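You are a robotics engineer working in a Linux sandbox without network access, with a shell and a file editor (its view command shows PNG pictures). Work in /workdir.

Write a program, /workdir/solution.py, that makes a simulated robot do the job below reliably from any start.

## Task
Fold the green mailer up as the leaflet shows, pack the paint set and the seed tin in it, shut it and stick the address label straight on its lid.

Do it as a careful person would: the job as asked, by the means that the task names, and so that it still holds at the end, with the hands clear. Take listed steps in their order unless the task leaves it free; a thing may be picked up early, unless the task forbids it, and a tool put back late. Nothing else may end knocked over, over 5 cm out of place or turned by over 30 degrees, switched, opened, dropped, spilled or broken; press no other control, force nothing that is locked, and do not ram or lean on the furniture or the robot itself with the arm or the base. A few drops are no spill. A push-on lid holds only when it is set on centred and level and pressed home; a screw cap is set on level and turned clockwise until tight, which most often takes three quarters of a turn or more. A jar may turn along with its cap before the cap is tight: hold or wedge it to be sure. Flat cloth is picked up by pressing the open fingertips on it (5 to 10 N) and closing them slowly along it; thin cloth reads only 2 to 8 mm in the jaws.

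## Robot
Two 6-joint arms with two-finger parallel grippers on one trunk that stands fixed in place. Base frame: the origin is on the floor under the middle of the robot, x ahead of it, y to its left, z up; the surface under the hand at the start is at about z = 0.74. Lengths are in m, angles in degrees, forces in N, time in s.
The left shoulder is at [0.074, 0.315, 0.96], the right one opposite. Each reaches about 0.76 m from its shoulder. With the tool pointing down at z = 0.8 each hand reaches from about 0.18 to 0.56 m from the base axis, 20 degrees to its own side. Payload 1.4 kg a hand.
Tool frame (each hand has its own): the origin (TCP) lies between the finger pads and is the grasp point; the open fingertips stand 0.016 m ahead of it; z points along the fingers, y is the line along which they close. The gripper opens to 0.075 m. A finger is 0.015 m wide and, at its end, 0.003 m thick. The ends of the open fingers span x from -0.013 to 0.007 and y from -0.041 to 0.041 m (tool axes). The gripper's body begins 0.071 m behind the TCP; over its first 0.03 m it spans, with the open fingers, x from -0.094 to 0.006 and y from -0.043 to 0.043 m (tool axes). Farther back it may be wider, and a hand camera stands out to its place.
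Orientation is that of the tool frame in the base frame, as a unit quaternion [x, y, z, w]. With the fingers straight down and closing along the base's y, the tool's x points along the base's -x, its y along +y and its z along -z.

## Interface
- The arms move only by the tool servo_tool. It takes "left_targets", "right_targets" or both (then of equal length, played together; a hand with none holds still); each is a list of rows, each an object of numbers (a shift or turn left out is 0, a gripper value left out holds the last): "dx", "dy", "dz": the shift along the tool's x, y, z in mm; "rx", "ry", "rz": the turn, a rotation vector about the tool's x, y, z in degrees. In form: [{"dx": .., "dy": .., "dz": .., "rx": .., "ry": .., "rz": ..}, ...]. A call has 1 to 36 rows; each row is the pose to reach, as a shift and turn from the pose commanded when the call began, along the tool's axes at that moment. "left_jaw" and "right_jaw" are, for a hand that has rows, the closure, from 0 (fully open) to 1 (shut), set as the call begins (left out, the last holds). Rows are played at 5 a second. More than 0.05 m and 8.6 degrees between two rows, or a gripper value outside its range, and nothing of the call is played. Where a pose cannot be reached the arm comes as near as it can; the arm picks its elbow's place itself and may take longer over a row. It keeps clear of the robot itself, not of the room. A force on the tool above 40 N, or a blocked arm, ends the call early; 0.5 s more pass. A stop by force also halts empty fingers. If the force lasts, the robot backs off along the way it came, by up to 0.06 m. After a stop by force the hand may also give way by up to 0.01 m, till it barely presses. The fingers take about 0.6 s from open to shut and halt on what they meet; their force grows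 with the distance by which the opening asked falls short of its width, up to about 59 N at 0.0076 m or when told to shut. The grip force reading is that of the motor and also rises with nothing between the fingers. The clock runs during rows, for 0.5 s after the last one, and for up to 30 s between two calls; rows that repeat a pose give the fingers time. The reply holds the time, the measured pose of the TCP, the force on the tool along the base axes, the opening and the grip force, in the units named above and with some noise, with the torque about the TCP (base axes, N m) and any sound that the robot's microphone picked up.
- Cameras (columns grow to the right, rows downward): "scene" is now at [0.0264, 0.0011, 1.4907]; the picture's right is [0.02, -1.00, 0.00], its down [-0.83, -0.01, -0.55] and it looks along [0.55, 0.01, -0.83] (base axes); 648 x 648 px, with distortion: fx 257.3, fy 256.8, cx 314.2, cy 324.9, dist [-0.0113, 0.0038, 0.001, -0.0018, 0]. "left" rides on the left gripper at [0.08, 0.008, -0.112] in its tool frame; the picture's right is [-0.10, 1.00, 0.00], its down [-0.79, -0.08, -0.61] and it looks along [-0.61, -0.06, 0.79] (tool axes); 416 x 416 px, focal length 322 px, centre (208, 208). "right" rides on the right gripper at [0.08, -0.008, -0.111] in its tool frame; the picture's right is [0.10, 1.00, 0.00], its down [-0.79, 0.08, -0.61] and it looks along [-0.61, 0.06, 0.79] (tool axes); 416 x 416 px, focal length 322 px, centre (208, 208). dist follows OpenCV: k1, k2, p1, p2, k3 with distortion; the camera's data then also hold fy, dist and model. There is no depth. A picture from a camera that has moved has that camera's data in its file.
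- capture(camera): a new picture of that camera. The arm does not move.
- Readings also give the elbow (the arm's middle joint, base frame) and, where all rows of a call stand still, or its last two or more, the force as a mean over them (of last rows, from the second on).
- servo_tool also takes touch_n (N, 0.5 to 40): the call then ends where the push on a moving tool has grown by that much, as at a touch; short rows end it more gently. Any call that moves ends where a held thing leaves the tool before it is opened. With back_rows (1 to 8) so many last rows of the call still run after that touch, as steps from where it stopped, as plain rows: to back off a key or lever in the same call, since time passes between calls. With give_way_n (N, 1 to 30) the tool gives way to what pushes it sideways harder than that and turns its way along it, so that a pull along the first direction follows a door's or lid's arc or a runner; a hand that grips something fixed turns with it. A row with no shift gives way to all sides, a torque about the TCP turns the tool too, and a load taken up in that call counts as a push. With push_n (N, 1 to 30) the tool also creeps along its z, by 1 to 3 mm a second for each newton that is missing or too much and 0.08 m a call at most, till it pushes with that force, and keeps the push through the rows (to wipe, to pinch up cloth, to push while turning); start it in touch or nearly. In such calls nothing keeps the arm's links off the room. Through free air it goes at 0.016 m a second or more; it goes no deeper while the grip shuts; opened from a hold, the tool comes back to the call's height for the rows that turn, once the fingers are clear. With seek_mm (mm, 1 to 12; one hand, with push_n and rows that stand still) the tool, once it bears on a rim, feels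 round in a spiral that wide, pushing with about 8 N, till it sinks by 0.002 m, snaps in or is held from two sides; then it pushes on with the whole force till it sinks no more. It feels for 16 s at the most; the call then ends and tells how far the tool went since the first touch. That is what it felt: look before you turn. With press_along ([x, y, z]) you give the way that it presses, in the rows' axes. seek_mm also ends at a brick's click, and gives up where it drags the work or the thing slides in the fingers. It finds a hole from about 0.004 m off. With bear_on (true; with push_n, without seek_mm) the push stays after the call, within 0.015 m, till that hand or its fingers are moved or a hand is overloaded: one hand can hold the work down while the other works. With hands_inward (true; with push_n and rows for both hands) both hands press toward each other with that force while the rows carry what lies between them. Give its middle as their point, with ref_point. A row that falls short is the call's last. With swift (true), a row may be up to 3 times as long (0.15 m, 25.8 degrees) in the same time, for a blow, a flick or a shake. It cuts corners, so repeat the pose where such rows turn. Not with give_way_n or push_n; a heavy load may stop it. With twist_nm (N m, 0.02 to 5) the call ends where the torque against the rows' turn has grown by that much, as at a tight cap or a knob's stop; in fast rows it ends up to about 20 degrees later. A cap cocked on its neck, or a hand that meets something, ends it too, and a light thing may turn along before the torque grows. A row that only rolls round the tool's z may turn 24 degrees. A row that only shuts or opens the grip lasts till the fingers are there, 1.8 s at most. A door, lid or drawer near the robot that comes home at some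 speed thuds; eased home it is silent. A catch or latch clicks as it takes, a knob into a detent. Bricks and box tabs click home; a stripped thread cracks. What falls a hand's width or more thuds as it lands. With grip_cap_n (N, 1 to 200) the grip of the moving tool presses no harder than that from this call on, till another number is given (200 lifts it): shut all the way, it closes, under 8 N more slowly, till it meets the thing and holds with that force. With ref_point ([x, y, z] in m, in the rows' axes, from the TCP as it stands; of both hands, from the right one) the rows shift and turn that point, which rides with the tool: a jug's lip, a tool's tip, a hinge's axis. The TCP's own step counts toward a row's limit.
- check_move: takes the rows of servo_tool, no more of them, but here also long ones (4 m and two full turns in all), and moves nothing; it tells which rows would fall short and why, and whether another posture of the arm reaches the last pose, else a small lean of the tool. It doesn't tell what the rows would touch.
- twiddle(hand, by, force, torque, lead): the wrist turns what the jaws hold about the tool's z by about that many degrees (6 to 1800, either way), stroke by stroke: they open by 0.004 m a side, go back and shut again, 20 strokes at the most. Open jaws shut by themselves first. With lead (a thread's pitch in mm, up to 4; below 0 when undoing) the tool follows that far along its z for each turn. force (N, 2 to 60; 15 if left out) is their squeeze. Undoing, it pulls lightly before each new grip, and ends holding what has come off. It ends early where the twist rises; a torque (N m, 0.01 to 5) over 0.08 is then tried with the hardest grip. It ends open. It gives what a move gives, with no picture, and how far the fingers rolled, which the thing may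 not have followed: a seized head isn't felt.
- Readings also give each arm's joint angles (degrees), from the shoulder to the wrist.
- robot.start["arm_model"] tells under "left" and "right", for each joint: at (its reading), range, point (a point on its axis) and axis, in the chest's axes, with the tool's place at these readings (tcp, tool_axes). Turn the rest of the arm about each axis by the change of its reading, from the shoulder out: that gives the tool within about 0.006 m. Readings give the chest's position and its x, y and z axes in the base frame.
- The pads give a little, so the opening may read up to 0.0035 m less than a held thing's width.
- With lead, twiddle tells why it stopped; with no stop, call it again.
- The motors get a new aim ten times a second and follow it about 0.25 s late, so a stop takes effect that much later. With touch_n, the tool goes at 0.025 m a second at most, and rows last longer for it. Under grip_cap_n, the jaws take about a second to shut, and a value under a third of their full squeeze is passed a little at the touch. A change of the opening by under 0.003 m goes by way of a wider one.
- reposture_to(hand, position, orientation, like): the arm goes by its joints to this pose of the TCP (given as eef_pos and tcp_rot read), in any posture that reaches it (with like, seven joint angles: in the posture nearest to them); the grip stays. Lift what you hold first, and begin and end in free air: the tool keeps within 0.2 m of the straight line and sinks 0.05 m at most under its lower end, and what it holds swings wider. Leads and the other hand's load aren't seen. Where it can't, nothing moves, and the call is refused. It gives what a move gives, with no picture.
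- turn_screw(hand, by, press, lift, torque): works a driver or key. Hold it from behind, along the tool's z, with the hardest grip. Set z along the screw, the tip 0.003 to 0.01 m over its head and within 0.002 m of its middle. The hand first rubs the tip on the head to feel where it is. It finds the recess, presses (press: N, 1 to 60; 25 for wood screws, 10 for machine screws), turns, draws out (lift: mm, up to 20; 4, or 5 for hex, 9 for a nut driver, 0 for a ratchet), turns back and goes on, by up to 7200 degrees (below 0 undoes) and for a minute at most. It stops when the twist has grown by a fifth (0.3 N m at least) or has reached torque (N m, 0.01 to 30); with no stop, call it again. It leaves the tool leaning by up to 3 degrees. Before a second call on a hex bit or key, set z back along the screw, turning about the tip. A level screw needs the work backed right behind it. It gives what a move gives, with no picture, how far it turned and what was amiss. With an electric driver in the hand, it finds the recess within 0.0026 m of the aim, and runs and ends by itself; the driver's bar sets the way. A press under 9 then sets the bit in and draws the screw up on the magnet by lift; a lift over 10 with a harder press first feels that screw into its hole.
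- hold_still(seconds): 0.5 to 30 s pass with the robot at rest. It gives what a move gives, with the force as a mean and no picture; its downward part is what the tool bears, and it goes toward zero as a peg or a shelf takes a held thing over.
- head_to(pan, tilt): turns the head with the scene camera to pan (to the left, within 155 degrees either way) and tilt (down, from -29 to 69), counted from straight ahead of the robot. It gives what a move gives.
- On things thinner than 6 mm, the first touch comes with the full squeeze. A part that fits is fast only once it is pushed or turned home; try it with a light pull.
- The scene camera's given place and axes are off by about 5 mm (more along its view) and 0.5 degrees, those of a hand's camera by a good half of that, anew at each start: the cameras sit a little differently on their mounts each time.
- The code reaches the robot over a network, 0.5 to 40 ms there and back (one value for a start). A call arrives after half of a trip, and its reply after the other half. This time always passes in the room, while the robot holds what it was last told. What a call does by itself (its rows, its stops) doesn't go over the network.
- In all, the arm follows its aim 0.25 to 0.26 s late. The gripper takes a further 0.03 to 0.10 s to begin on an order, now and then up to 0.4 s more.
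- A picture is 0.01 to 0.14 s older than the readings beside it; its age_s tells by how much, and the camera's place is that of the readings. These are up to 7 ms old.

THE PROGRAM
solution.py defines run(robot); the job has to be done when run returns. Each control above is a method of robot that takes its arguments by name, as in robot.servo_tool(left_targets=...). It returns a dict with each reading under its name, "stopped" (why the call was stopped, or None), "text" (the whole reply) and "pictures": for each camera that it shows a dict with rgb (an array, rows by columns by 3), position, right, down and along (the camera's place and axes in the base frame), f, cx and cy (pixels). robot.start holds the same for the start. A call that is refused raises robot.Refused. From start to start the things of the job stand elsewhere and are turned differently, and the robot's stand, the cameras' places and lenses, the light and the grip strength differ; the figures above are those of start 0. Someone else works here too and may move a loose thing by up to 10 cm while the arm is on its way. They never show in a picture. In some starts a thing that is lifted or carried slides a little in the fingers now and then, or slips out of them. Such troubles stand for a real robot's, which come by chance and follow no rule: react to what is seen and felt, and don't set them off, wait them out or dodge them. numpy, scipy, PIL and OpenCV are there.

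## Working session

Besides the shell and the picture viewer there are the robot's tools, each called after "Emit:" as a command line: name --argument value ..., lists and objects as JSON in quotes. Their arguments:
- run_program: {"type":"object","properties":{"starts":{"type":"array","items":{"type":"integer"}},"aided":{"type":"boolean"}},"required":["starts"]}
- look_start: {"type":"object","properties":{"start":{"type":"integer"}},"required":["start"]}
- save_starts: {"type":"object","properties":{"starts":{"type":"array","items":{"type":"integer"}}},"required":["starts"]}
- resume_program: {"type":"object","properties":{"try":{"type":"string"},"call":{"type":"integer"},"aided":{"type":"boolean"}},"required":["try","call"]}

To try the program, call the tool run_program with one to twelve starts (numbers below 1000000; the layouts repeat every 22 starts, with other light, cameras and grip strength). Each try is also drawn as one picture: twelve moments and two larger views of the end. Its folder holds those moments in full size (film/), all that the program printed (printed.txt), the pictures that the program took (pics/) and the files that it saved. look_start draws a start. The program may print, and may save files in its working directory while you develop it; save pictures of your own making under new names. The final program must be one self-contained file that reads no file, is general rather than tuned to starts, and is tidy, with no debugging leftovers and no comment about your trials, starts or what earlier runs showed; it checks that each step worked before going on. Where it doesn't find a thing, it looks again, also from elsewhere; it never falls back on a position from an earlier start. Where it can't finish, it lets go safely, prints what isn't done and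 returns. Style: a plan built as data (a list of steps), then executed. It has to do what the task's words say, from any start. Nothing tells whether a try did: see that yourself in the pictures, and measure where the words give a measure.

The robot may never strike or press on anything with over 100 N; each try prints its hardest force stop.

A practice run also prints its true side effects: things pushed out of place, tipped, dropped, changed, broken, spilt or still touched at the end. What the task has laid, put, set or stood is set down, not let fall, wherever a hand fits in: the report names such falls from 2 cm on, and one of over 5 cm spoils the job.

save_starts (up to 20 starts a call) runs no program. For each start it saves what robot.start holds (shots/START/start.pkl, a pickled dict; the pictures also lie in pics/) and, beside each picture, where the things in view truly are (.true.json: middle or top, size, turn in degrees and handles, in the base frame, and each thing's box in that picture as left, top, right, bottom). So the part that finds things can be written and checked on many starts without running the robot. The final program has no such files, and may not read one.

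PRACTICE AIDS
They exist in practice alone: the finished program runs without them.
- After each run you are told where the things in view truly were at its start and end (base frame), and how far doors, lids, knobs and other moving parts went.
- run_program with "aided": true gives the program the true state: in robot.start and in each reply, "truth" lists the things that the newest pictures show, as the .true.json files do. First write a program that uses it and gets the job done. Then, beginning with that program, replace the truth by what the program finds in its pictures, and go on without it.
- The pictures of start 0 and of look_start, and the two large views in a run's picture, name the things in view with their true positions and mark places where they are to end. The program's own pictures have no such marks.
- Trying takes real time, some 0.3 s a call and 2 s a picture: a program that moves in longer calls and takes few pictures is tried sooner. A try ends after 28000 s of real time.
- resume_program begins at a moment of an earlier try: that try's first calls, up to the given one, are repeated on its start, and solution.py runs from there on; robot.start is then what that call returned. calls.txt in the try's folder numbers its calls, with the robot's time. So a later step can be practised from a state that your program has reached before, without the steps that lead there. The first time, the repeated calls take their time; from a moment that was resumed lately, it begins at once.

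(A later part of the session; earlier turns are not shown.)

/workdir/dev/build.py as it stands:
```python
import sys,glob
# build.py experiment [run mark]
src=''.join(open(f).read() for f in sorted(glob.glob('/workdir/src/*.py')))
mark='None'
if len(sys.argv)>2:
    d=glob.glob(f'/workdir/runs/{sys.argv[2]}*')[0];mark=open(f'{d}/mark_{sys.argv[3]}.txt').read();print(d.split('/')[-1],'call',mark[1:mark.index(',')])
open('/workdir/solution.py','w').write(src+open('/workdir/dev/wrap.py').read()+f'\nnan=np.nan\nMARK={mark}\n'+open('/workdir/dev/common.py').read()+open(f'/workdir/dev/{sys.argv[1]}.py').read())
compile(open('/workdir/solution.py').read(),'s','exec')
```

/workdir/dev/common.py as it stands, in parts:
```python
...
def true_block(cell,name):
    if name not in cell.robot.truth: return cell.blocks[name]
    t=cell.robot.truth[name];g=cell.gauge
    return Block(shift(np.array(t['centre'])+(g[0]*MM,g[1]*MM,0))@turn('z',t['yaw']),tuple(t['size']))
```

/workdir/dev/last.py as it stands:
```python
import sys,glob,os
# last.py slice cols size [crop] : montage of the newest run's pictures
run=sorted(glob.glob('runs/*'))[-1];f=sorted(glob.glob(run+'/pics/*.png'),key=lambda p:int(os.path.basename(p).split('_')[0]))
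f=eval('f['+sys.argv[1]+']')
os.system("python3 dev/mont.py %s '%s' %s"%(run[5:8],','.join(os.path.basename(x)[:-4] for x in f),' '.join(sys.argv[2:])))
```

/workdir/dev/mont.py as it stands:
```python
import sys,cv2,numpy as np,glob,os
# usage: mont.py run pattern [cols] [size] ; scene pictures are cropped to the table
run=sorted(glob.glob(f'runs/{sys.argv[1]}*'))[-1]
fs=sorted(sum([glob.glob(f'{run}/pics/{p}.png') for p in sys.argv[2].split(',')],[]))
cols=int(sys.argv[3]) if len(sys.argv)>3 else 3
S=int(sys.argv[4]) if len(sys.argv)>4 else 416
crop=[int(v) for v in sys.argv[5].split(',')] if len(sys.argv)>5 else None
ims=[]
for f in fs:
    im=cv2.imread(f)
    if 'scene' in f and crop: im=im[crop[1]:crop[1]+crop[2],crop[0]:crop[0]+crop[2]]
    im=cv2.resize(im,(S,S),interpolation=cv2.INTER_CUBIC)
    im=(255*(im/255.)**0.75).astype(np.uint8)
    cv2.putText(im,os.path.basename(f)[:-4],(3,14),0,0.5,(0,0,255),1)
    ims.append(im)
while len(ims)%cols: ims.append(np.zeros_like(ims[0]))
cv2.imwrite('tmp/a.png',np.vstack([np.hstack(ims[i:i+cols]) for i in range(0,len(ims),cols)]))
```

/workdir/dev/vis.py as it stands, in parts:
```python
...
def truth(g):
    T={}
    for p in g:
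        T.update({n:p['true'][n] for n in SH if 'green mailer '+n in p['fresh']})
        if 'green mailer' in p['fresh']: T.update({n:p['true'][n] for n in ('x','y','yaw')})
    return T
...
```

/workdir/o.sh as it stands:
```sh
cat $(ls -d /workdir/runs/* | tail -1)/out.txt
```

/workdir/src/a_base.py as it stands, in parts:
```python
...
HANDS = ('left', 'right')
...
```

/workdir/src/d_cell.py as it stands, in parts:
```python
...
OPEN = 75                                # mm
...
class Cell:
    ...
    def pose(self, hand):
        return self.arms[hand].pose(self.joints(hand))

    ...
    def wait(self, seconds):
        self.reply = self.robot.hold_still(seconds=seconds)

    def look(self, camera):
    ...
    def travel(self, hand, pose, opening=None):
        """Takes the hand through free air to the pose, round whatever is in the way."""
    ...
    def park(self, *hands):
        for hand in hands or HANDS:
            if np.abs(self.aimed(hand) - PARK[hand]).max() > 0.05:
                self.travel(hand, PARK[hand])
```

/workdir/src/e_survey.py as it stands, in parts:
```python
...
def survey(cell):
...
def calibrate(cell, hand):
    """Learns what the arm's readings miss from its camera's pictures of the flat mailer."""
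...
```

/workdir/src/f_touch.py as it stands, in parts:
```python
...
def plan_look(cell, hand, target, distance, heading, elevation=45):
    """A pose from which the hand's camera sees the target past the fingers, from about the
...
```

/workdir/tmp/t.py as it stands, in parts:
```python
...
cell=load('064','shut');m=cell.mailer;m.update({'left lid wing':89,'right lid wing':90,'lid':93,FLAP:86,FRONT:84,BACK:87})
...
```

```bash
cd /workdir && sh o.sh && python3 dev/last.py -15: 5 330
```

```text
407.8506889596094 22.164696779134868 -97.64461015255449
1722 #1303 over r[21,-12,129] e[-1,-1,-2] F[0.1,0.3,0.1] w0 F=84 B=87 lid=95 tuck=84 Lfe=90 Lo=90 Lt=82 Li=98 Rfe=90 Ro=90 Rt=84 Ri=96
      [ 21.3  12.2 113. ] 0.6 {'tilt': 36, 'foot_top_z': [0.831, 0.875]}
1722 #1303 == over 
1724 #1306 down35,8 r[22,-12,107] e[0,-1,-1] F[0.2,-0.0,0.2] w0 
      [21.3 12.2 92. ] 0.6 {'tilt': 35, 'foot_top_z': [0.81, 0.853]}
1725 #1309 down35,0 r[22,-12,100] e[0,-1,-1] F[0.2,-0.0,0.2] w0 
      [22.2 13.3 86. ] 0.6 {'tilt': 32, 'foot_top_z': [0.805, 0.846]}
1726 #1312 down28,0 r[22,-16,93] e[1,0,0] F[0.2,-0.5,0.4] w0 
      [23.3 12.4 82. ] 0.6 {'tilt': 25, 'foot_top_z': [0.805, 0.839]}
1728 #1315 down20,0 r[23,-20,83] e[1,0,-2] F[0.5,-0.8,0.5] w0 
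      [23.7  9.5 77. ] 0.6 {'tilt': 16, 'foot_top_z': [0.805, 0.829]}
1729 #1318 down14,0 r[23,-22,77] e[1,0,-1] F[0.2,-0.4,0.5] w0 
      [23.   7.3 74. ] 0.6 {'tilt': 7, 'foot_top_z': [0.805, 0.823]}
1730 #1321 down10,0 r[23,-22,72] e[1,1,-1] F[0.2,-0.9,0.6] w0 
      [23.   7.3 71. ] 0.6 {'tilt': 5, 'foot_top_z': [0.804, 0.818]}
1730 #1321 == laid 
0.0632384835665809 [lean50@165 cam@-138]
1735 #1327 held l[18,26,69] e[-2,0,0] F[0.5,0.0,-3.5] w0 r[23,-22,71] e[1,1,-2] F[0.3,-0.9,0.6] w0 Lw=89 Rw=93
      [23.   7.3 71. ] 0.6 {'tilt': 1, 'foot_top_z': [0.804, 0.818]}
1735 #1327 == held 
1736 #1331 open r[23,-21,74] e[1,2,1] F[0.2,-1.0,-0.4] w10 
      [23.1  6.3 70. ] 0.6 {'tilt': 2, 'foot_top_z': [0.803, 0.816]}
1738 #1335 back r[22,-53,72] e[0,0,-1] F[0.3,-0.4,-0.0] w10 x=406 y=22 yaw=-98
      [23.2  5.4 64. ] 0.6 {'tilt': 2, 'foot_top_z': [0.803, 0.806]}
1742 #1341 off r[21,-83,94] e[-1,0,1] F[0.3,-0.0,-0.2] w10 
      [23.2  5.4 64. ] 0.6 {'tilt': 2, 'foot_top_z': [0.803, 0.806]}
1742 #1341 == off 
```

View /workdir/tmp/a.png

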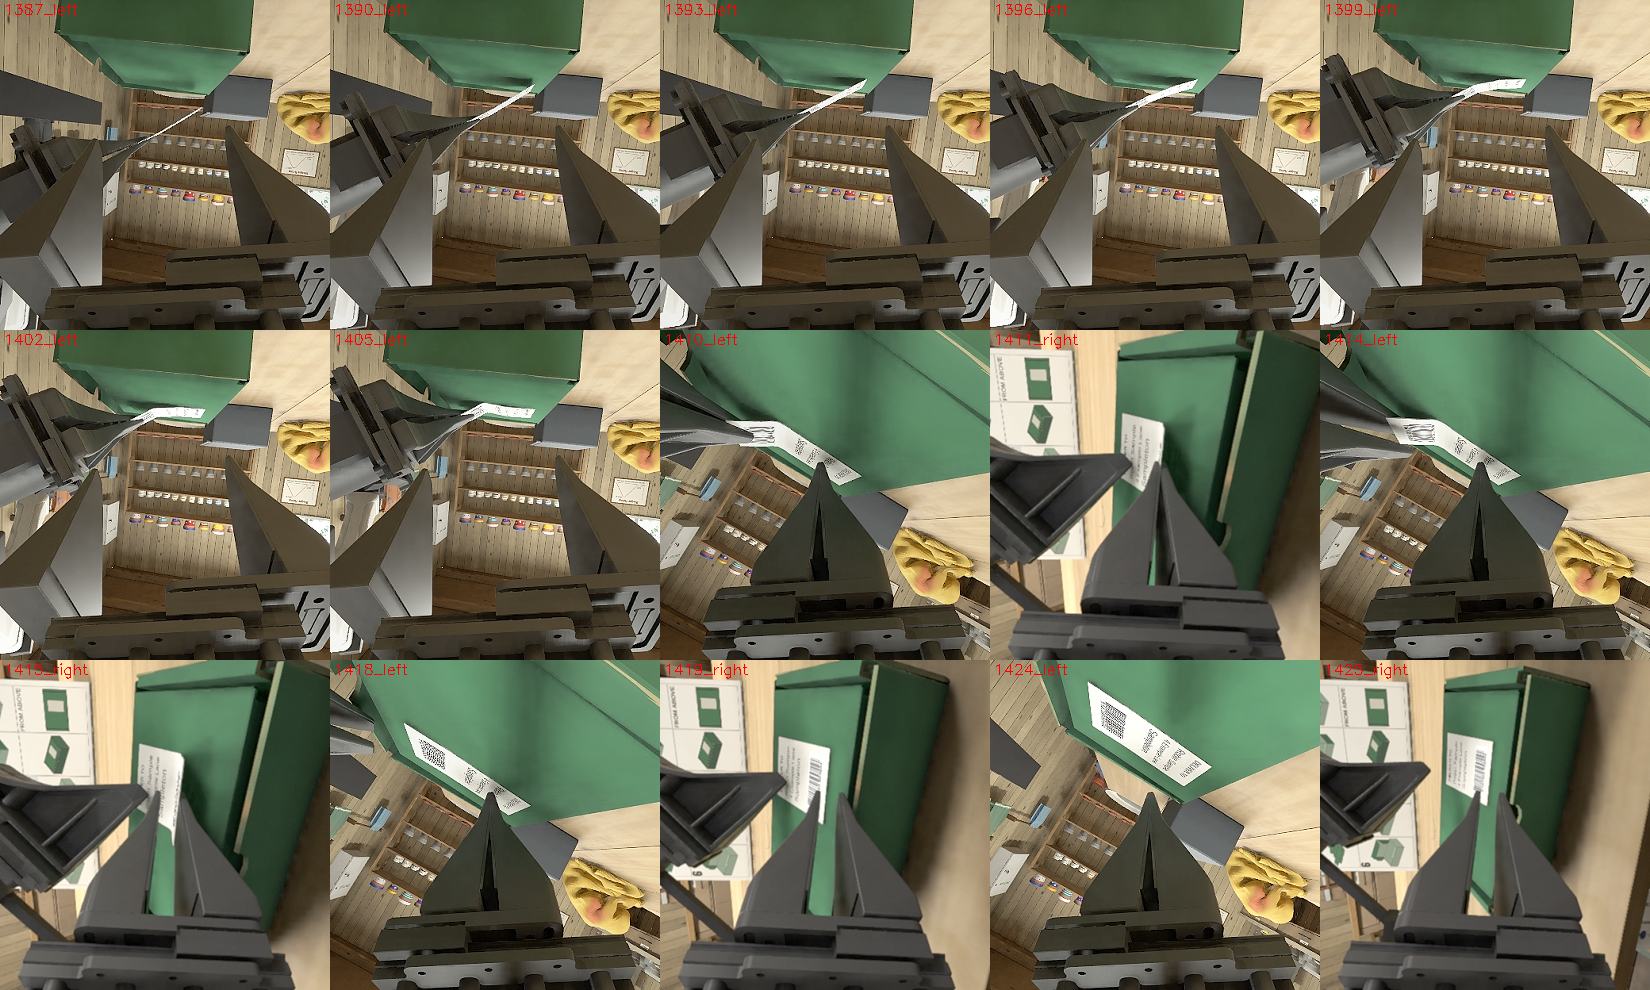

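View /workdir/runs/068_start16/film.png

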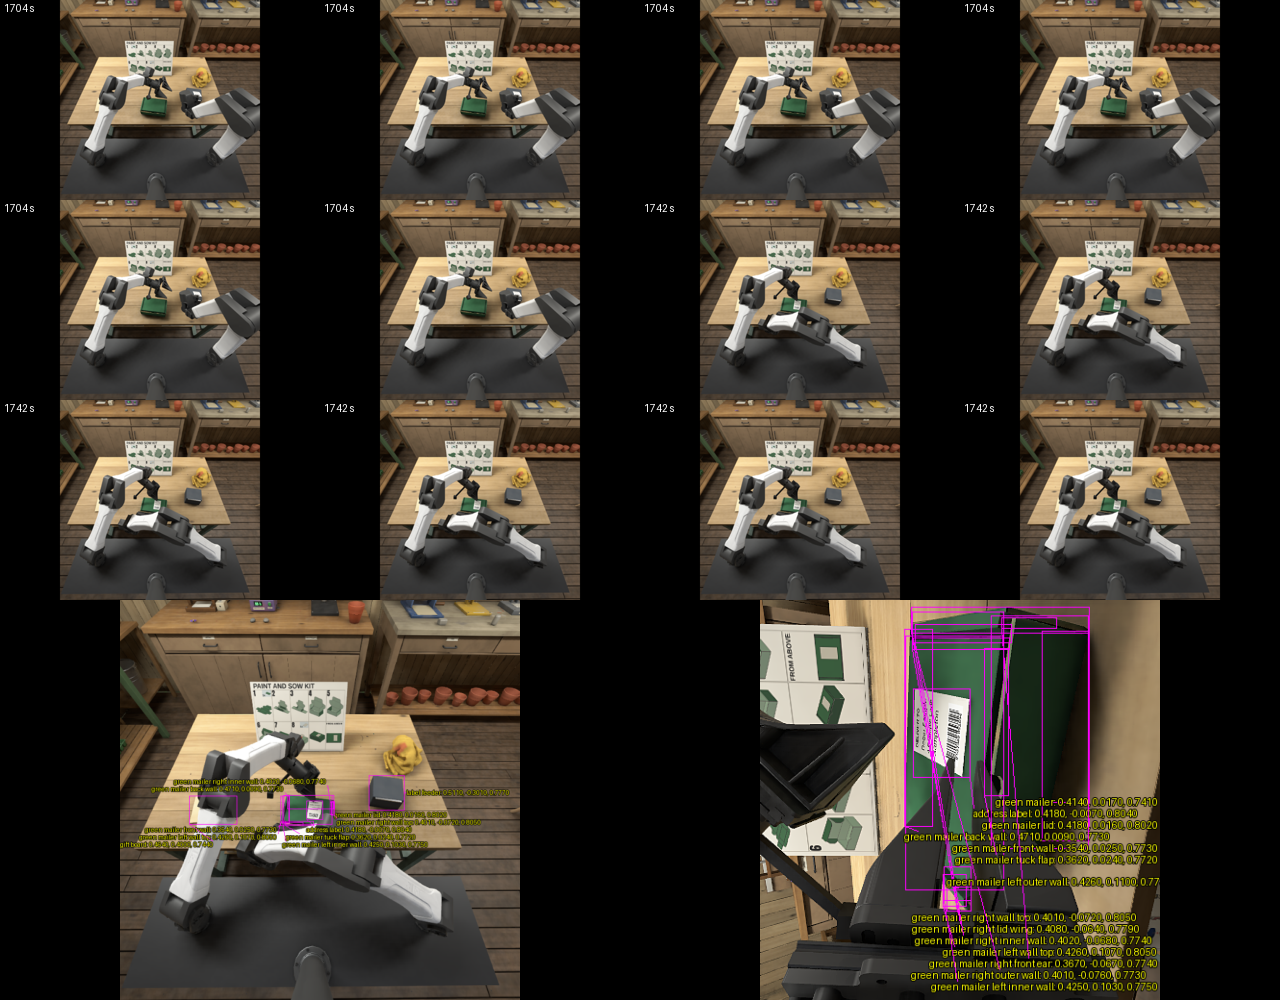

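```bash
cd /workdir && ls runs/068_start16 runs/068_start16/film; cat runs/068_start16/printed.txt | head; du -sh runs; df -h . | tail -1
```

```text
runs/068_start16:
calls.txt
film
film.png
mark_held.txt
mark_laid.txt
mark_off.txt
mark_over.txt
out.txt
pics
printed.txt
solution.py
views.pkl

runs/068_start16/film:
00_1704s.png
01_1704s.png
02_1704s.png
03_1704s.png
04_1704s.png
05_1704s.png
06_1742s.png
07_1742s.png
08_1742s.png
09_1742s.png
10_1742s.png
11_1742s.png
1.3G	runs
/dev/vda        252G  2.8G   79G   4% /
```

```bash
cd /workdir && cat > dev/f1.py <<'E'
def main(cell):
    import os
    t0=time.time();print('begin',time.strftime('%X'),os.cpu_count())
    survey(cell)
    t=cell.robot.truth['green mailer'];m=cell.mailer
    cell.gauge=(m['x']-t['centre'][0]*1000,m['y']-t['centre'][1]*1000,0.3);print(cell.gauge,time.time()-t0)
    for n in ('label feeder','address label','mailer leaflet','gift board','paint set','seed tin'):
        if n in cell.robot.truth: cell.blocks[n]=true_block(cell,n)
    for h in HANDS: calibrate(cell,h);print(time.time()-t0,time.process_time())
    mark(cell,'cal')
    cell.wait(30);print('waited',time.time()-t0)
    for h,n in (('left','gift board'),('right','address label')):
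        cell.travel(h,plan_look(cell,h,cell.blocks[n].pose[:3,3],0.27,180,70),OPEN);cell.look(h);cell.park(h)
    print('end',time.strftime('%X'),cell.robot.t)
E
python3 dev/build.py f1
```

```text
(no output)
```

Emit:
run_program --starts '[1,2,4,10,11,19]' --aided true

```text
start 1: the program ran to its end; ended at 185 s after 95 calls; force stops 0; side effects: none; picture: runs/069_start1/film.png
truly, at the start (base frame, m): green mailer middle [0.535, 0.043, 0.741], turned 44.0 degrees; paint set middle [0.404, 0.361, 0.758], turned 140.0 degrees; green mailer inside top [0.533, 0.046, 0.743], turned 44.0 degrees; seed tin middle [0.463, 0.43, 0.758], turned 140.0 degrees; address label middle [0.437, -0.235, 0.815], turned -120.0 degrees; green mailer tuck flap middle [0.358, 0.229, 0.741], turned to -0.0 degrees (shut 90.0, open 0.0); green mailer lid middle [0.415, 0.169, 0.741], turned to -0.0 degrees (shut 90.0, open 0.0); green mailer left lid wing middle [0.339, 0.097, 0.741], turned to 0.0 degrees (shut 90.0, open 0.0); green mailer right lid wing middle [0.491, 0.242, 0.741], turned to 0.0 degrees (shut 90.0, open 0.0); gift board middle [0.435, 0.398, 0.744], turned 140.0 degrees; label feeder middle [0.476, -0.258, 0.777], turned -120.0 degrees; green mailer back wall middle [0.475, 0.106, 0.741], turned to -0.0 degrees (shut 90.0, open 0.0); green mailer left back ear middle [0.392, 0.026, 0.741], turned to 0.0 degrees (shut 90.0, open 0.0); green mailer right back ear middle [0.559, 0.185, 0.741], turned to 0.0 degrees (shut 90.0, open 0.0); green mailer left outer wall middle [0.445, -0.044, 0.741], turned to -0.0 degrees (shut 90.0, open 0.0); green mailer left wall top middle [0.42, -0.068, 0.741], turned to 0.0 degrees (shut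 90.0, open 0.0)
truly, at the end (base frame, m): green mailer middle [0.535, 0.043, 0.741], turned 44.0 degrees; paint set middle [0.404, 0.361, 0.758], turned 140.0 degrees; green mailer inside top [0.533, 0.046, 0.743], turned 44.0 degrees; seed tin middle [0.463, 0.43, 0.758], turned 140.0 degrees; address label middle [0.437, -0.235, 0.815], turned -120.0 degrees; label feeder middle [0.476, -0.258, 0.777], turned -120.0 degrees; green mailer left inner wall middle [0.395, -0.091, 0.741], turned to 0.0 degrees (shut 90.0, open 0.0); green mailer left front ear middle [0.512, -0.099, 0.741], turned to -0.0 degrees (shut 90.0, open 0.0); green mailer left wall top middle [0.42, -0.068, 0.741], turned to 0.0 degrees (shut 90.0, open 0.0); green mailer left outer wall middle [0.445, -0.044, 0.741], turned to -0.0 degrees (shut 90.0, open 0.0); yellow painting shirt middle [0.689, -0.43, 0.772], its own corners (two of the hem, then the upper outer ends) [[0.605, -0.439, 0.742], [0.675, -0.425, 0.741], [0.734, -0.527, 0.741], [0.629, -0.355, 0.741]], the middle of its top edge [0.776, -0.456, 0.742], 21% lying open; gift board middle [0.435, 0.398, 0.744], turned 140.0 degrees; green mailer left back ear middle [0.392, 0.026, 0.741], turned to 0.0 degrees (shut 90.0, open 0.0); green mailer front wall middle [0.596, -0.021, 0.741], turned to 0.0 degrees (shut 90.0, open 0.0); green mailer tuck flap middle [0.358, 0.229, 0.741], turned to -0.0 degrees (shut 90.0, open 0.0); green mailer left lid wing middle [0.339, 0.097, 0.741], turned to 0.0 degrees (shut 90.0, open 0.0)
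truly, parts that move: green mailer tuck flap turns from 90 (shut) to 0 (open) degrees: -0 at the start, -0 to -0 on the way, -0 at the end; green mailer lid turns from 90 (shut) to 0 (open) degrees: -0 at the start, -0 to -0 on the way, -0 at the end; green mailer left lid wing turns from 90 (shut) to 0 (open) degrees: 0 at the start, 0 to 0 on the way, 0 at the end; green mailer right lid wing turns from 90 (shut) to 0 (open) degrees: 0 at the start, 0 to 0 on the way, 0 at the end; green mailer back wall turns from 90 (shut) to 0 (open) degrees: -0 at the start, -0 to -0 on the way, -0 at the end; green mailer left back ear turns from 90 (shut) to 0 (open) degrees: 0 at the start, 0 to 0 on the way, 0 at the end; green mailer right back ear turns from 90 (shut) to 0 (open) degrees: 0 at the start, 0 to 0 on the way, 0 at the end; green mailer left outer wall turns from 90 (shut) to 0 (open) degrees: -0 at the start, -0 to -0 on the way, -0 at the end

start 2: the program ran to its end; ended at 161 s after 85 calls; force stops 0; side effects: none; picture: runs/069_start2/film.png
truly, at the start (base frame, m): green mailer middle [0.434, 0.142, 0.741], turned 148.0 degrees; paint set middle [0.6, 0.433, 0.758], turned 150.0 degrees; green mailer inside top [0.432, 0.138, 0.743], turned 148.0 degrees; seed tin middle [0.646, 0.511, 0.758], turned 150.0 degrees; address label middle [0.481, -0.246, 0.815], turned -82.0 degrees; green mailer tuck flap middle [0.297, -0.076, 0.741], turned to -0.0 degrees (shut 90.0, open 0.0); green mailer lid middle [0.341, -0.006, 0.741], turned to -0.0 degrees (shut 90.0, open 0.0); green mailer right front ear middle [0.383, 0.276, 0.741], turned to -0.0 degrees (shut 90.0, open 0.0); green mailer right lid wing middle [0.252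, 0.05, 0.741], turned to 0.0 degrees (shut 90.0, open 0.0); green mailer right inner wall middle [0.269, 0.245, 0.741], turned to -0.0 degrees (shut 90.0, open 0.0); green mailer right wall top middle [0.298, 0.227, 0.741], turned to -0.0 degrees (shut 90.0, open 0.0); green mailer right outer wall middle [0.328, 0.208, 0.741], turned to -0.0 degrees (shut 90.0, open 0.0); green mailer back wall middle [0.387, 0.067, 0.741], turned to -0.0 degrees (shut 90.0, open 0.0); green mailer left lid wing middle [0.43, -0.062, 0.741], turned to 0.0 degrees (shut 90.0, open 0.0); green mailer right back ear middle [0.29, 0.129, 0.741], turned to -0.0 degrees (shut 90.0, open 0.0); green mailer front wall middle [0.48, 0.216, 0.741], turned to 0.0 degrees (shut 90.0, open 0.0)
truly, at the end (base frame, m): green mailer middle [0.434, 0.142, 0.741], turned 148.0 degrees; paint set middle [0.6, 0.433, 0.758], turned 150.0 degrees; green mailer inside top [0.432, 0.138, 0.743], turned 148.0 degrees; seed tin middle [0.646, 0.511, 0.758], turned 150.0 degrees; address label middle [0.481, -0.246, 0.815], turned -82.0 degrees; green mailer right inner wall middle [0.269, 0.245, 0.741], turned to -0.0 degrees (shut 90.0, open 0.0); green mailer right front ear middle [0.383, 0.276, 0.741], turned to -0.0 degrees (shut 90.0, open 0.0); green mailer right wall top middle [0.298, 0.227, 0.741], turned to -0.0 degrees (shut 90.0, open 0.0); green mailer right outer wall middle [0.328, 0.208, 0.741], turned to -0.0 degrees (shut 90.0, open 0.0)
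truly, parts that move: green mailer tuck flap turns from 90 (shut) to 0 (open) degrees: -0 at the start, -0 to -0 on the way, -0 at the end; green mailer lid turns from 90 (shut) to 0 (open) degrees: -0 at the start, -0 to -0 on the way, -0 at the end; green mailer right front ear turns from 90 (shut) to 0 (open) degrees: -0 at the start, -0 to -0 on the way, -0 at the end; green mailer right lid wing turns from 90 (shut) to 0 (open) degrees: 0 at the start, 0 to 0 on the way, 0 at the end; green mailer right inner wall turns from 90 (shut) to 0 (open) degrees: -0 at the start, -0 to -0 on the way, -0 at the end; green mailer right wall top turns from 90 (shut) to 0 (open) degrees: -0 at the start, -0 to -0 on the way, -0 at the end; green mailer right outer wall turns from 90 (shut) to 0 (open) degrees: -0 at the start, -0 to -0 on the way, -0 at the end; green mailer back wall turns from 90 (shut) to 0 (open) degrees: -0 at the start, -0 to -0 on the way, -0 at the end

start 4: the program ran to its end; ended at 194 s after 97 calls; force stops 0; side effects: none; picture: runs/069_start4/film.png
truly, at the start (base frame, m): green mailer middle [0.466, 0.093, 0.741], turned 154.0 degrees; paint set middle [0.386, 0.536, 0.758], turned -17.0 degrees; green mailer inside top [0.465, 0.089, 0.743], turned 154.0 degrees; seed tin middle [0.359, 0.45, 0.758], turned -17.0 degrees; address label middle [0.391, -0.255, 0.815], turned -100.0 degrees; green mailer right lid wing middle [0.295, -0.018, 0.741], turned to 0.0 degrees (shut 90.0, open 0.0); green mailer right back ear middle [0.325, 0.065, 0.741], turned to 0.0 degrees (shut 90.0, open 0.0); green mailer right front ear middle [0.401, 0.221, 0.741], turned to -0.0 degrees (shut 90.0, open 0.0); green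 mailer right inner wall middle [0.292, 0.178, 0.741], turned to 0.0 degrees (shut 90.0, open 0.0); green mailer lid middle [0.39, -0.064, 0.741], turned to -0.0 degrees (shut 90.0, open 0.0); green mailer right wall top middle [0.323, 0.163, 0.741], turned to 0.0 degrees (shut 90.0, open 0.0); green mailer right outer wall middle [0.354, 0.148, 0.741], turned to -0.0 degrees (shut 90.0, open 0.0); green mailer tuck flap middle [0.354, -0.138, 0.741], turned to -0.0 degrees (shut 90.0, open 0.0); green mailer back wall middle [0.428, 0.014, 0.741], turned to -0.0 degrees (shut 90.0, open 0.0); gift board middle [0.372, 0.49, 0.744], turned -17.0 degrees; green mailer front wall middle [0.505, 0.172, 0.741], turned to 0.0 degrees (shut 90.0, open 0.0)
truly, at the end (base frame, m): green mailer middle [0.466, 0.093, 0.741], turned 154.0 degrees; paint set middle [0.386, 0.536, 0.758], turned -17.0 degrees; green mailer inside top [0.465, 0.089, 0.743], turned 154.0 degrees; seed tin middle [0.359, 0.45, 0.758], turned -17.0 degrees; address label middle [0.391, -0.255, 0.815], turned -100.0 degrees; gift board middle [0.372, 0.49, 0.744], turned -17.0 degrees; label feeder middle [0.436, -0.263, 0.777], turned -100.0 degrees; green mailer right inner wall middle [0.292, 0.178, 0.741], turned to 0.0 degrees (shut 90.0, open 0.0); green mailer right front ear middle [0.401, 0.221, 0.741], turned to -0.0 degrees (shut 90.0, open 0.0)
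truly, parts that move: green mailer right lid wing turns from 90 (shut) to 0 (open) degrees: 0 at the start, 0 to 0 on the way, 0 at the end; green mailer right back ear turns from 90 (shut) to 0 (open) degrees: 0 at the start, 0 to 0 on the way, 0 at the end; green mailer right front ear turns from 90 (shut) to 0 (open) degrees: -0 at the start, -0 to -0 on the way, -0 at the end; green mailer right inner wall turns from 90 (shut) to 0 (open) degrees: 0 at the start, 0 to 0 on the way, 0 at the end; green mailer lid turns from 90 (shut) to 0 (open) degrees: -0 at the start, -0 to -0 on the way, -0 at the end; green mailer right wall top turns from 90 (shut) to 0 (open) degrees: 0 at the start, 0 to 0 on the way, 0 at the end; green mailer right outer wall turns from 90 (shut) to 0 (open) degrees: -0 at the start, -0 to -0 on the way, -0 at the end; green mailer tuck flap turns from 90 (shut) to 0 (open) degrees: -0 at the start, -0 to -0 on the way, -0 at the end

start 10: the program ran to its end; ended at 159 s after 85 calls; force stops 0; side effects: none; picture: runs/069_start10/film.png
truly, at the start (base frame, m): green mailer middle [0.39, -0.076, 0.741], turned -81.0 degrees; paint set middle [0.596, 0.186, 0.758], turned -95.0 degrees; green mailer inside top [0.394, -0.076, 0.743], turned -81.0 degrees; seed tin middle [0.507, 0.194, 0.758], turned -95.0 degrees; address label middle [0.379, -0.408, 0.815], turned -80.0 degrees; green mailer right front ear middle [0.322, -0.203, 0.741], turned to -0.0 degrees (shut 90.0, open 0.0); green mailer right outer wall middle [0.409, -0.2, 0.741], turned to -0.0 degrees (shut 90.0, open 0.0); green mailer right wall top middle [0.415, -0.234, 0.741], turned to 0.0 degrees (shut 90.0, open 0.0); green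 mailer right inner wall middle [0.42, -0.268, 0.741], turned to 0.0 degrees (shut 90.0, open 0.0); green mailer front wall middle [0.304, -0.09, 0.741], turned to 0.0 degrees (shut 90.0, open 0.0); green mailer right back ear middle [0.493, -0.177, 0.741], turned to 0.0 degrees (shut 90.0, open 0.0); label feeder middle [0.424, -0.4, 0.777], turned -80.0 degrees; green mailer back wall middle [0.477, -0.063, 0.741], turned to -0.0 degrees (shut 90.0, open 0.0); green mailer left front ear middle [0.287, 0.024, 0.741], turned to -0.0 degrees (shut 90.0, open 0.0); green mailer right lid wing middle [0.579, -0.154, 0.741], turned to 0.0 degrees (shut 90.0, open 0.0); green mailer left outer wall middle [0.371, 0.047, 0.741], turned to -0.0 degrees (shut 90.0, open 0.0)
truly, at the end (base frame, m): green mailer middle [0.39, -0.076, 0.741], turned -81.0 degrees; paint set middle [0.596, 0.186, 0.758], turned -95.0 degrees; green mailer inside top [0.394, -0.076, 0.743], turned -81.0 degrees; seed tin middle [0.507, 0.194, 0.758], turned -95.0 degrees; address label middle [0.379, -0.408, 0.815], turned -80.0 degrees; label feeder middle [0.424, -0.4, 0.777], turned -80.0 degrees; green mailer right inner wall middle [0.42, -0.268, 0.741], turned to 0.0 degrees (shut 90.0, open 0.0); green mailer right front ear middle [0.322, -0.203, 0.741], turned to -0.0 degrees (shut 90.0, open 0.0)
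truly, parts that move: green mailer right front ear turns from 90 (shut) to 0 (open) degrees: -0 at the start, -0 to -0 on the way, -0 at the end; green mailer right outer wall turns from 90 (shut) to 0 (open) degrees: -0 at the start, -0 to -0 on the way, -0 at the end; green mailer right wall top turns from 90 (shut) to 0 (open) degrees: 0 at the start, 0 to 0 on the way, 0 at the end; green mailer right inner wall turns from 90 (shut) to 0 (open) degrees: 0 at the start, 0 to 0 on the way, 0 at the end; green mailer front wall turns from 90 (shut) to 0 (open) degrees: 0 at the start, 0 to 0 on the way, 0 at the end; green mailer right back ear turns from 90 (shut) to 0 (open) degrees: 0 at the start, 0 to 0 on the way, 0 at the end; green mailer back wall turns from 90 (shut) to 0 (open) degrees: -0 at the start, -0 to -0 on the way, -0 at the end; green mailer left front ear turns from 90 (shut) to 0 (open) degrees: -0 at the start, -0 to -0 on the way, -0 at the end

start 11: the program ran to its end; ended at 174 s after 85 calls; force stops 0; side effects: none; picture: runs/069_start11/film.png
truly, at the start (base frame, m): green mailer middle [0.482, 0.034, 0.741], turned -64.0 degrees; paint set middle [0.725, 0.391, 0.758], turned -86.0 degrees; green mailer inside top [0.486, 0.036, 0.743], turned -64.0 degrees; seed tin middle [0.636, 0.385, 0.758], turned -86.0 degrees; green mailer front wall middle [0.403, -0.004, 0.741], turned to 0.0 degrees (shut 90.0, open 0.0); green mailer left front ear middle [0.355, 0.1, 0.741], turned to -0.0 degrees (shut 90.0, open 0.0); green mailer right front ear middle [0.454, -0.107, 0.741], turned to -0.0 degrees (shut 90.0, open 0.0); green mailer left outer wall middle [0.429, 0.147, 0.741], turned to -0.0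 degrees (shut 90.0, open 0.0); green mailer right outer wall middle [0.536, -0.079, 0.741], turned to -0.0 degrees (shut 90.0, open 0.0); green mailer left wall top middle [0.413, 0.178, 0.741], turned to 0.0 degrees (shut 90.0, open 0.0); green mailer right wall top middle [0.551, -0.11, 0.741], turned to 0.0 degrees (shut 90.0, open 0.0); green mailer left inner wall middle [0.399, 0.209, 0.741], turned to 0.0 degrees (shut 90.0, open 0.0); green mailer right inner wall middle [0.566, -0.141, 0.741], turned to 0.0 degrees (shut 90.0, open 0.0); green mailer back wall middle [0.562, 0.072, 0.741], turned to -0.0 degrees (shut 90.0, open 0.0); green mailer left back ear middle [0.511, 0.175, 0.741], turned to 0.0 degrees (shut 90.0, open 0.0); green mailer right back ear middle [0.61, -0.032, 0.741], turned to 0.0 degrees (shut 90.0, open 0.0)
truly, at the end (base frame, m): green mailer middle [0.482, 0.034, 0.741], turned -64.0 degrees; paint set middle [0.725, 0.391, 0.758], turned -86.0 degrees; green mailer inside top [0.486, 0.036, 0.743], turned -64.0 degrees; seed tin middle [0.636, 0.385, 0.758], turned -86.0 degrees; address label middle [0.471, -0.363, 0.815], turned -80.0 degrees; label feeder middle [0.515, -0.355, 0.777], turned -80.0 degrees
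truly, parts that move: green mailer front wall turns from 90 (shut) to 0 (open) degrees: 0 at the start, 0 to 0 on the way, 0 at the end; green mailer left front ear turns from 90 (shut) to 0 (open) degrees: -0 at the start, -0 to -0 on the way, -0 at the end; green mailer right front ear turns from 90 (shut) to 0 (open) degrees: -0 at the start, -0 to -0 on the way, -0 at the end; green mailer left outer wall turns from 90 (shut) to 0 (open) degrees: -0 at the start, -0 to -0 on the way, -0 at the end; green mailer right outer wall turns from 90 (shut) to 0 (open) degrees: -0 at the start, -0 to -0 on the way, -0 at the end; green mailer left wall top turns from 90 (shut) to 0 (open) degrees: 0 at the start, 0 to 0 on the way, 0 at the end; green mailer right wall top turns from 90 (shut) to 0 (open) degrees: 0 at the start, 0 to 0 on the way, 0 at the end; green mailer left inner wall turns from 90 (shut) to 0 (open) degrees: 0 at the start, 0 to 0 on the way, 0 at the end

start 19: the program ran to its end; ended at 176 s after 87 calls; force stops 0; side effects: none; picture: runs/069_start19/film.png
truly, at the start (base frame, m): green mailer middle [0.351, 0.001, 0.741], turned -114.0 degrees; paint set middle [0.589, 0.349, 0.758], turned -50.0 degrees; green mailer inside top [0.355, -0.001, 0.743], turned -114.0 degrees; seed tin middle [0.52, 0.291, 0.758], turned -50.0 degrees; address label middle [0.389, -0.39, 0.815], turned -83.0 degrees; green mailer right outer wall middle [0.301, -0.114, 0.741], turned to -0.0 degrees (shut 90.0, open 0.0); green mailer right wall top middle [0.287, -0.146, 0.741], turned to 0.0 degrees (shut 90.0, open 0.0); green mailer right back ear middle [0.384, -0.139, 0.741], turned to 0.0 degrees (shut 90.0, open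 0.0); green mailer right front ear middle [0.226, -0.07, 0.741], turned to -0.0 degrees (shut 90.0, open 0.0); green mailer right inner wall middle [0.273, -0.177, 0.741], turned to 0.0 degrees (shut 90.0, open 0.0); green mailer back wall middle [0.432, -0.035, 0.741], turned to -0.0 degrees (shut 90.0, open 0.0); green mailer front wall middle [0.271, 0.036, 0.741], turned to 0.0 degrees (shut 90.0, open 0.0); green mailer right lid wing middle [0.469, -0.166, 0.741], turned to 0.0 degrees (shut 90.0, open 0.0); green mailer lid middle [0.511, -0.069, 0.741], turned to -0.0 degrees (shut 90.0, open 0.0); green mailer left outer wall middle [0.401, 0.115, 0.741], turned to -0.0 degrees (shut 90.0, open 0.0); green mailer left back ear middle [0.476, 0.071, 0.741], turned to 0.0 degrees (shut 90.0, open 0.0)
truly, at the end (base frame, m): green mailer middle [0.351, 0.001, 0.741], turned -114.0 degrees; paint set middle [0.589, 0.349, 0.758], turned -50.0 degrees; green mailer inside top [0.355, -0.001, 0.743], turned -114.0 degrees; seed tin middle [0.52, 0.291, 0.758], turned -50.0 degrees; address label middle [0.389, -0.39, 0.815], turned -83.0 degrees; label feeder middle [0.433, -0.384, 0.777], turned -83.0 degrees
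truly, parts that move: green mailer right outer wall turns from 90 (shut) to 0 (open) degrees: -0 at the start, -0 to -0 on the way, -0 at the end; green mailer right wall top turns from 90 (shut) to 0 (open) degrees: 0 at the start, 0 to 0 on the way, 0 at the end; green mailer right back ear turns from 90 (shut) to 0 (open) degrees: 0 at the start, 0 to 0 on the way, 0 at the end; green mailer right front ear turns from 90 (shut) to 0 (open) degrees: -0 at the start, -0 to -0 on the way, -0 at the end; green mailer right inner wall turns from 90 (shut) to 0 (open) degrees: 0 at the start, 0 to 0 on the way, 0 at the end; green mailer back wall turns from 90 (shut) to 0 (open) degrees: -0 at the start, -0 to -0 on the way, -0 at the end; green mailer front wall turns from 90 (shut) to 0 (open) degrees: 0 at the start, 0 to 0 on the way, 0 at the end; green mailer right lid wing turns from 90 (shut) to 0 (open) degrees: 0 at the start, 0 to 0 on the way, 0 at the end
```

```bash
cd /workdir; for d in $(ls -d runs/* | tail -6); do echo $d; cat $d/out.txt | cut -c1-260; done
```

```text
runs/069_start1
begin 21:00:06 2
(np.float64(1.3011607225101898), np.float64(6.0502965410907805), 0.3) 10.710160255432129
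left [-0.7  1.7 -0.4  2.2 -2.3  1.   7.5  2.2 -3.8 -0.  -2.1 -1.8 -0.3  7.2  0.1 -0.3  0.1 -0.  -0.  -0.2  0.2] [ 88  77 101  94 181 119  96  88  85 140 115]
79.08464169502258 5.842719617
right [  0.    1.4  -0.9  -6.5  -0.3   1.6 -30.4  -0.8   2.2   0.5  -1.4   1.1   0.8   3.7  -0.1  -0.2  -0.2   0.   -0.1  -0.3   0.5] [153  95 181 100 171 183 109  81 138  81  34]
142.57280135154724 10.74847307
146 #86 == cal x=536 y=49 yaw=44
waited 157.46698117256165
[('main', 1625), ('park', 833), ('travel', 789)] Trouble('the right hand cannot reach')
runs/069_start10
begin 21:00:38 2
(np.float64(-1.7356521141174994), np.float64(-1.860895474333347), 0.3) 9.375548601150513
left [-0.2 -0.2  0.4  4.3 -1.   1.  14.9 -1.6 -4.8 -0.5 -1.   1.1 -0.2 -3.5 -0.2  0.3  0.2  0.1 -0.2  0.2  0.2] [219 128 107 218  69 220 138  89 178 182 218]
67.64791679382324 5.944827605
right [-0.  -0.5  0.7 -0.8 -0.1 -1.2 -2.6 -0.8 -0.9  0.  -0.9 -0.2 -5.2  5.2  0.2  0.1  0.   0.  -0.1  0.   0.3] [197 271 156 172  94 144 167 255 108 125  95]
122.09084749221802 10.180941919
128 #84 == cal x=388 y=-78 yaw=-81
waited 136.52639865875244
[('main', 1625)] KeyError('gift board')
runs/069_start11
begin 21:00:05 2
(np.float64(-13.144788022043372), np.float64(-0.2530579486133604), 0.3) 10.606403350830078
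left [  0.6  -0.6   0.4  -1.4   1.8   0.8 -19.1   0.5  -0.7  -0.   -0.6  -0.1  -0.1  -1.3  -0.    0.1   0.1   0.   -0.1  -0.3   0.5] [213 122 152 198 140 283 149 143 122 152 186]
74.33015823364258 6.028985414
right [-0.2 -0.8  0.1  3.5 -0.  -1.5  0.1  1.8 -3.8  0.2 -0.2 -2.4 -0.5  2.8  0.2 -0.1  0.1  0.  -0.1 -0.1  0.1] [120 253 150 142 161 134 231 206 101 108 155]
133.01590275764465 10.999893914
143 #84 == cal x=469 y=34 yaw=-64
waited 148.71457600593567
[('main', 1625)] KeyError('gift board')
runs/069_start19
begin 21:00:01 2
(np.float64(-5.159956104935304), np.float64(2.823592005027436), 0.3) 13.10563063621521
left [-0.3  0.3 -0.1  4.6 -1.7 -5.1 11.9  5.7 -4.3 -0.4 -1.  -3.  -2.8  3.9 -0.1  0.   0.1 -0.  -0.1  0.1  0.4] [162 102 143 167  80 144 178  73 132 181 144]
69.70660138130188 5.770328761
right [ -0.5  -0.5   0.4  -3.2  -0.9   1.7 -18.7   3.1  -1.3   0.1  -1.2   0.    2.1   0.6   0.2  -0.1  -0.    0.   -0.   -0.1   0.6] [172 187 146 149  73 227 227 158 108 120  73]
132.35152101516724 9.937016791
145 #86 == cal x=346 y=4 yaw=-114
waited 147.52665185928345
[('main', 1625)] KeyError('gift board')
runs/069_start2
begin 21:00:04 2
(np.float64(1.158524630191721), np.float64(-0.18661643428367825), 0.3) 11.652622938156128
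left [-0.   0.3  0.4  0.4 -1.2 -8.3  4.1  3.7 -2.4 -0.2 -1.2 -2.2 -0.   1.6  0.2  0.2 -0.  -0.  -0.  -0.1  0.4] [129 129 144 187 104  74  95 217  93 206 127]
61.555256366729736 5.677432739
right [-0.1  0.1  0.5 -0.4 -0.4  0.1  1.6  0.4 -4.4  0.3 -1.4  1.  -2.7 -4.4  0.2  0.  -0.1  0.  -0.1 -0.   0.4] [163 132 187 150 156 135 210 135 135 118  77]
122.65088772773743 9.85306638
130 #84 == cal x=435 y=142 yaw=148
waited 138.6404492855072
[('main', 1625)] KeyError('gift board')
runs/069_start4
begin 21:00:40 2
(np.float64(-0.954861311339755), np.float64(3.791446771458766), 0.3) 11.493727684020996
left [ 0.7  0.4  0.2  2.5  1.2 -1.2  9.8  2.7 -4.6 -0.  -1.9  0.5  0.6  3.2  0.2  0.3  0.1  0.   0.  -0.2  0.6] [124 132 122 111  99 266 120  78  79 218 113]
87.62500023841858 6.238005561
right [ 0.3 -0.7  0.5  0.4  0.8 -3.2  0.5  8.7 -2.8 -0.1 -1.   1.1 -0.3 -1.5  0.2  0.3 -0.1  0.  -0.1 -0.2  0.4] [176 131 131 161 147 162 127 132 150 126 158]
139.1364016532898 10.99440639
150 #86 == cal x=465 y=97 yaw=154
waited 153.07518362998962
end 21:03:22 193.8
```

```bash
cd /workdir && cat dev/vis.py && python3 - <<'E'
import glob,cv2,numpy as np
ims=[]
for d in sorted(glob.glob('runs/069*')):
    f=sorted(glob.glob(d+'/pics/*scene.png'))[-1];ims.append(cv2.imread(f)[60:560])
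cv2.imwrite('tmp/a.png',np.vstack([np.hstack(ims[:3]),np.hstack(ims[3:])]))
E
```

```text
import sys,glob,pickle,time
exec(''.join(open(f).read() for f in sorted(glob.glob('/workdir/src/*.py')))+open('/workdir/dev/wrap.py').read())
def groups(run):
    P=pickle.load(open(glob.glob(f'/workdir/runs/{run}*')[0]+'/views.pkl','rb'));G={}
    for p in P:
        if 'watch' in p: G.setdefault(p['watch'],[]).append(p)
    return G
def mk(p):
    v=View(p['picture'],p['pose'],p['balls']);v.joints=None if p['cam']=='scene' else 1;return v
def truth(g):
    T={}
    for p in g:
        T.update({n:p['true'][n] for n in SH if 'green mailer '+n in p['fresh']})
        if 'green mailer' in p['fresh']: T.update({n:p['true'][n] for n in ('x','y','yaw')})
    return T
def draw(v,m,S=520):
    c=v.project(m.at(0,40,30)[:3,3]);w=200 if v.joints is None else 416
    x,y=(c-w/2).astype(int) if v.joints is None else (0,0)
    im=cv2.resize(v.lens['rgb'][y:y+w,x:x+w,::-1],(S,S),interpolation=cv2.INTER_CUBIC)
    for p in visible_rims(v,m.stack())[2]: cv2.circle(im,tuple(((p-(x,y)+.5)*S/w).astype(int).tolist()),1,(0,0,255),-1)
    return im
if __name__=='__main__':
  for run in sys.argv[1:]:
    for name,g in groups(run).items():
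        t=time.time();V=[mk(p) for p in g];e=Mailer(g[0]['mailer']);m=fit_mailer(V,e,[n for n in STEP_TO if 'top' not in n]);T=truth(g)
        print(run,name,f'{time.time()-t:.0f}s',' '.join(f"{SH.get(n,n)}={m[n]:.0f}"+(f"({m[n]-T[n]:+.0f})" if n in T else '') for n in ['x','y','yaw',*SH] if (abs(m[n]-T[n])>2.5 if n in T else abs(m[n])>2.5)))
```

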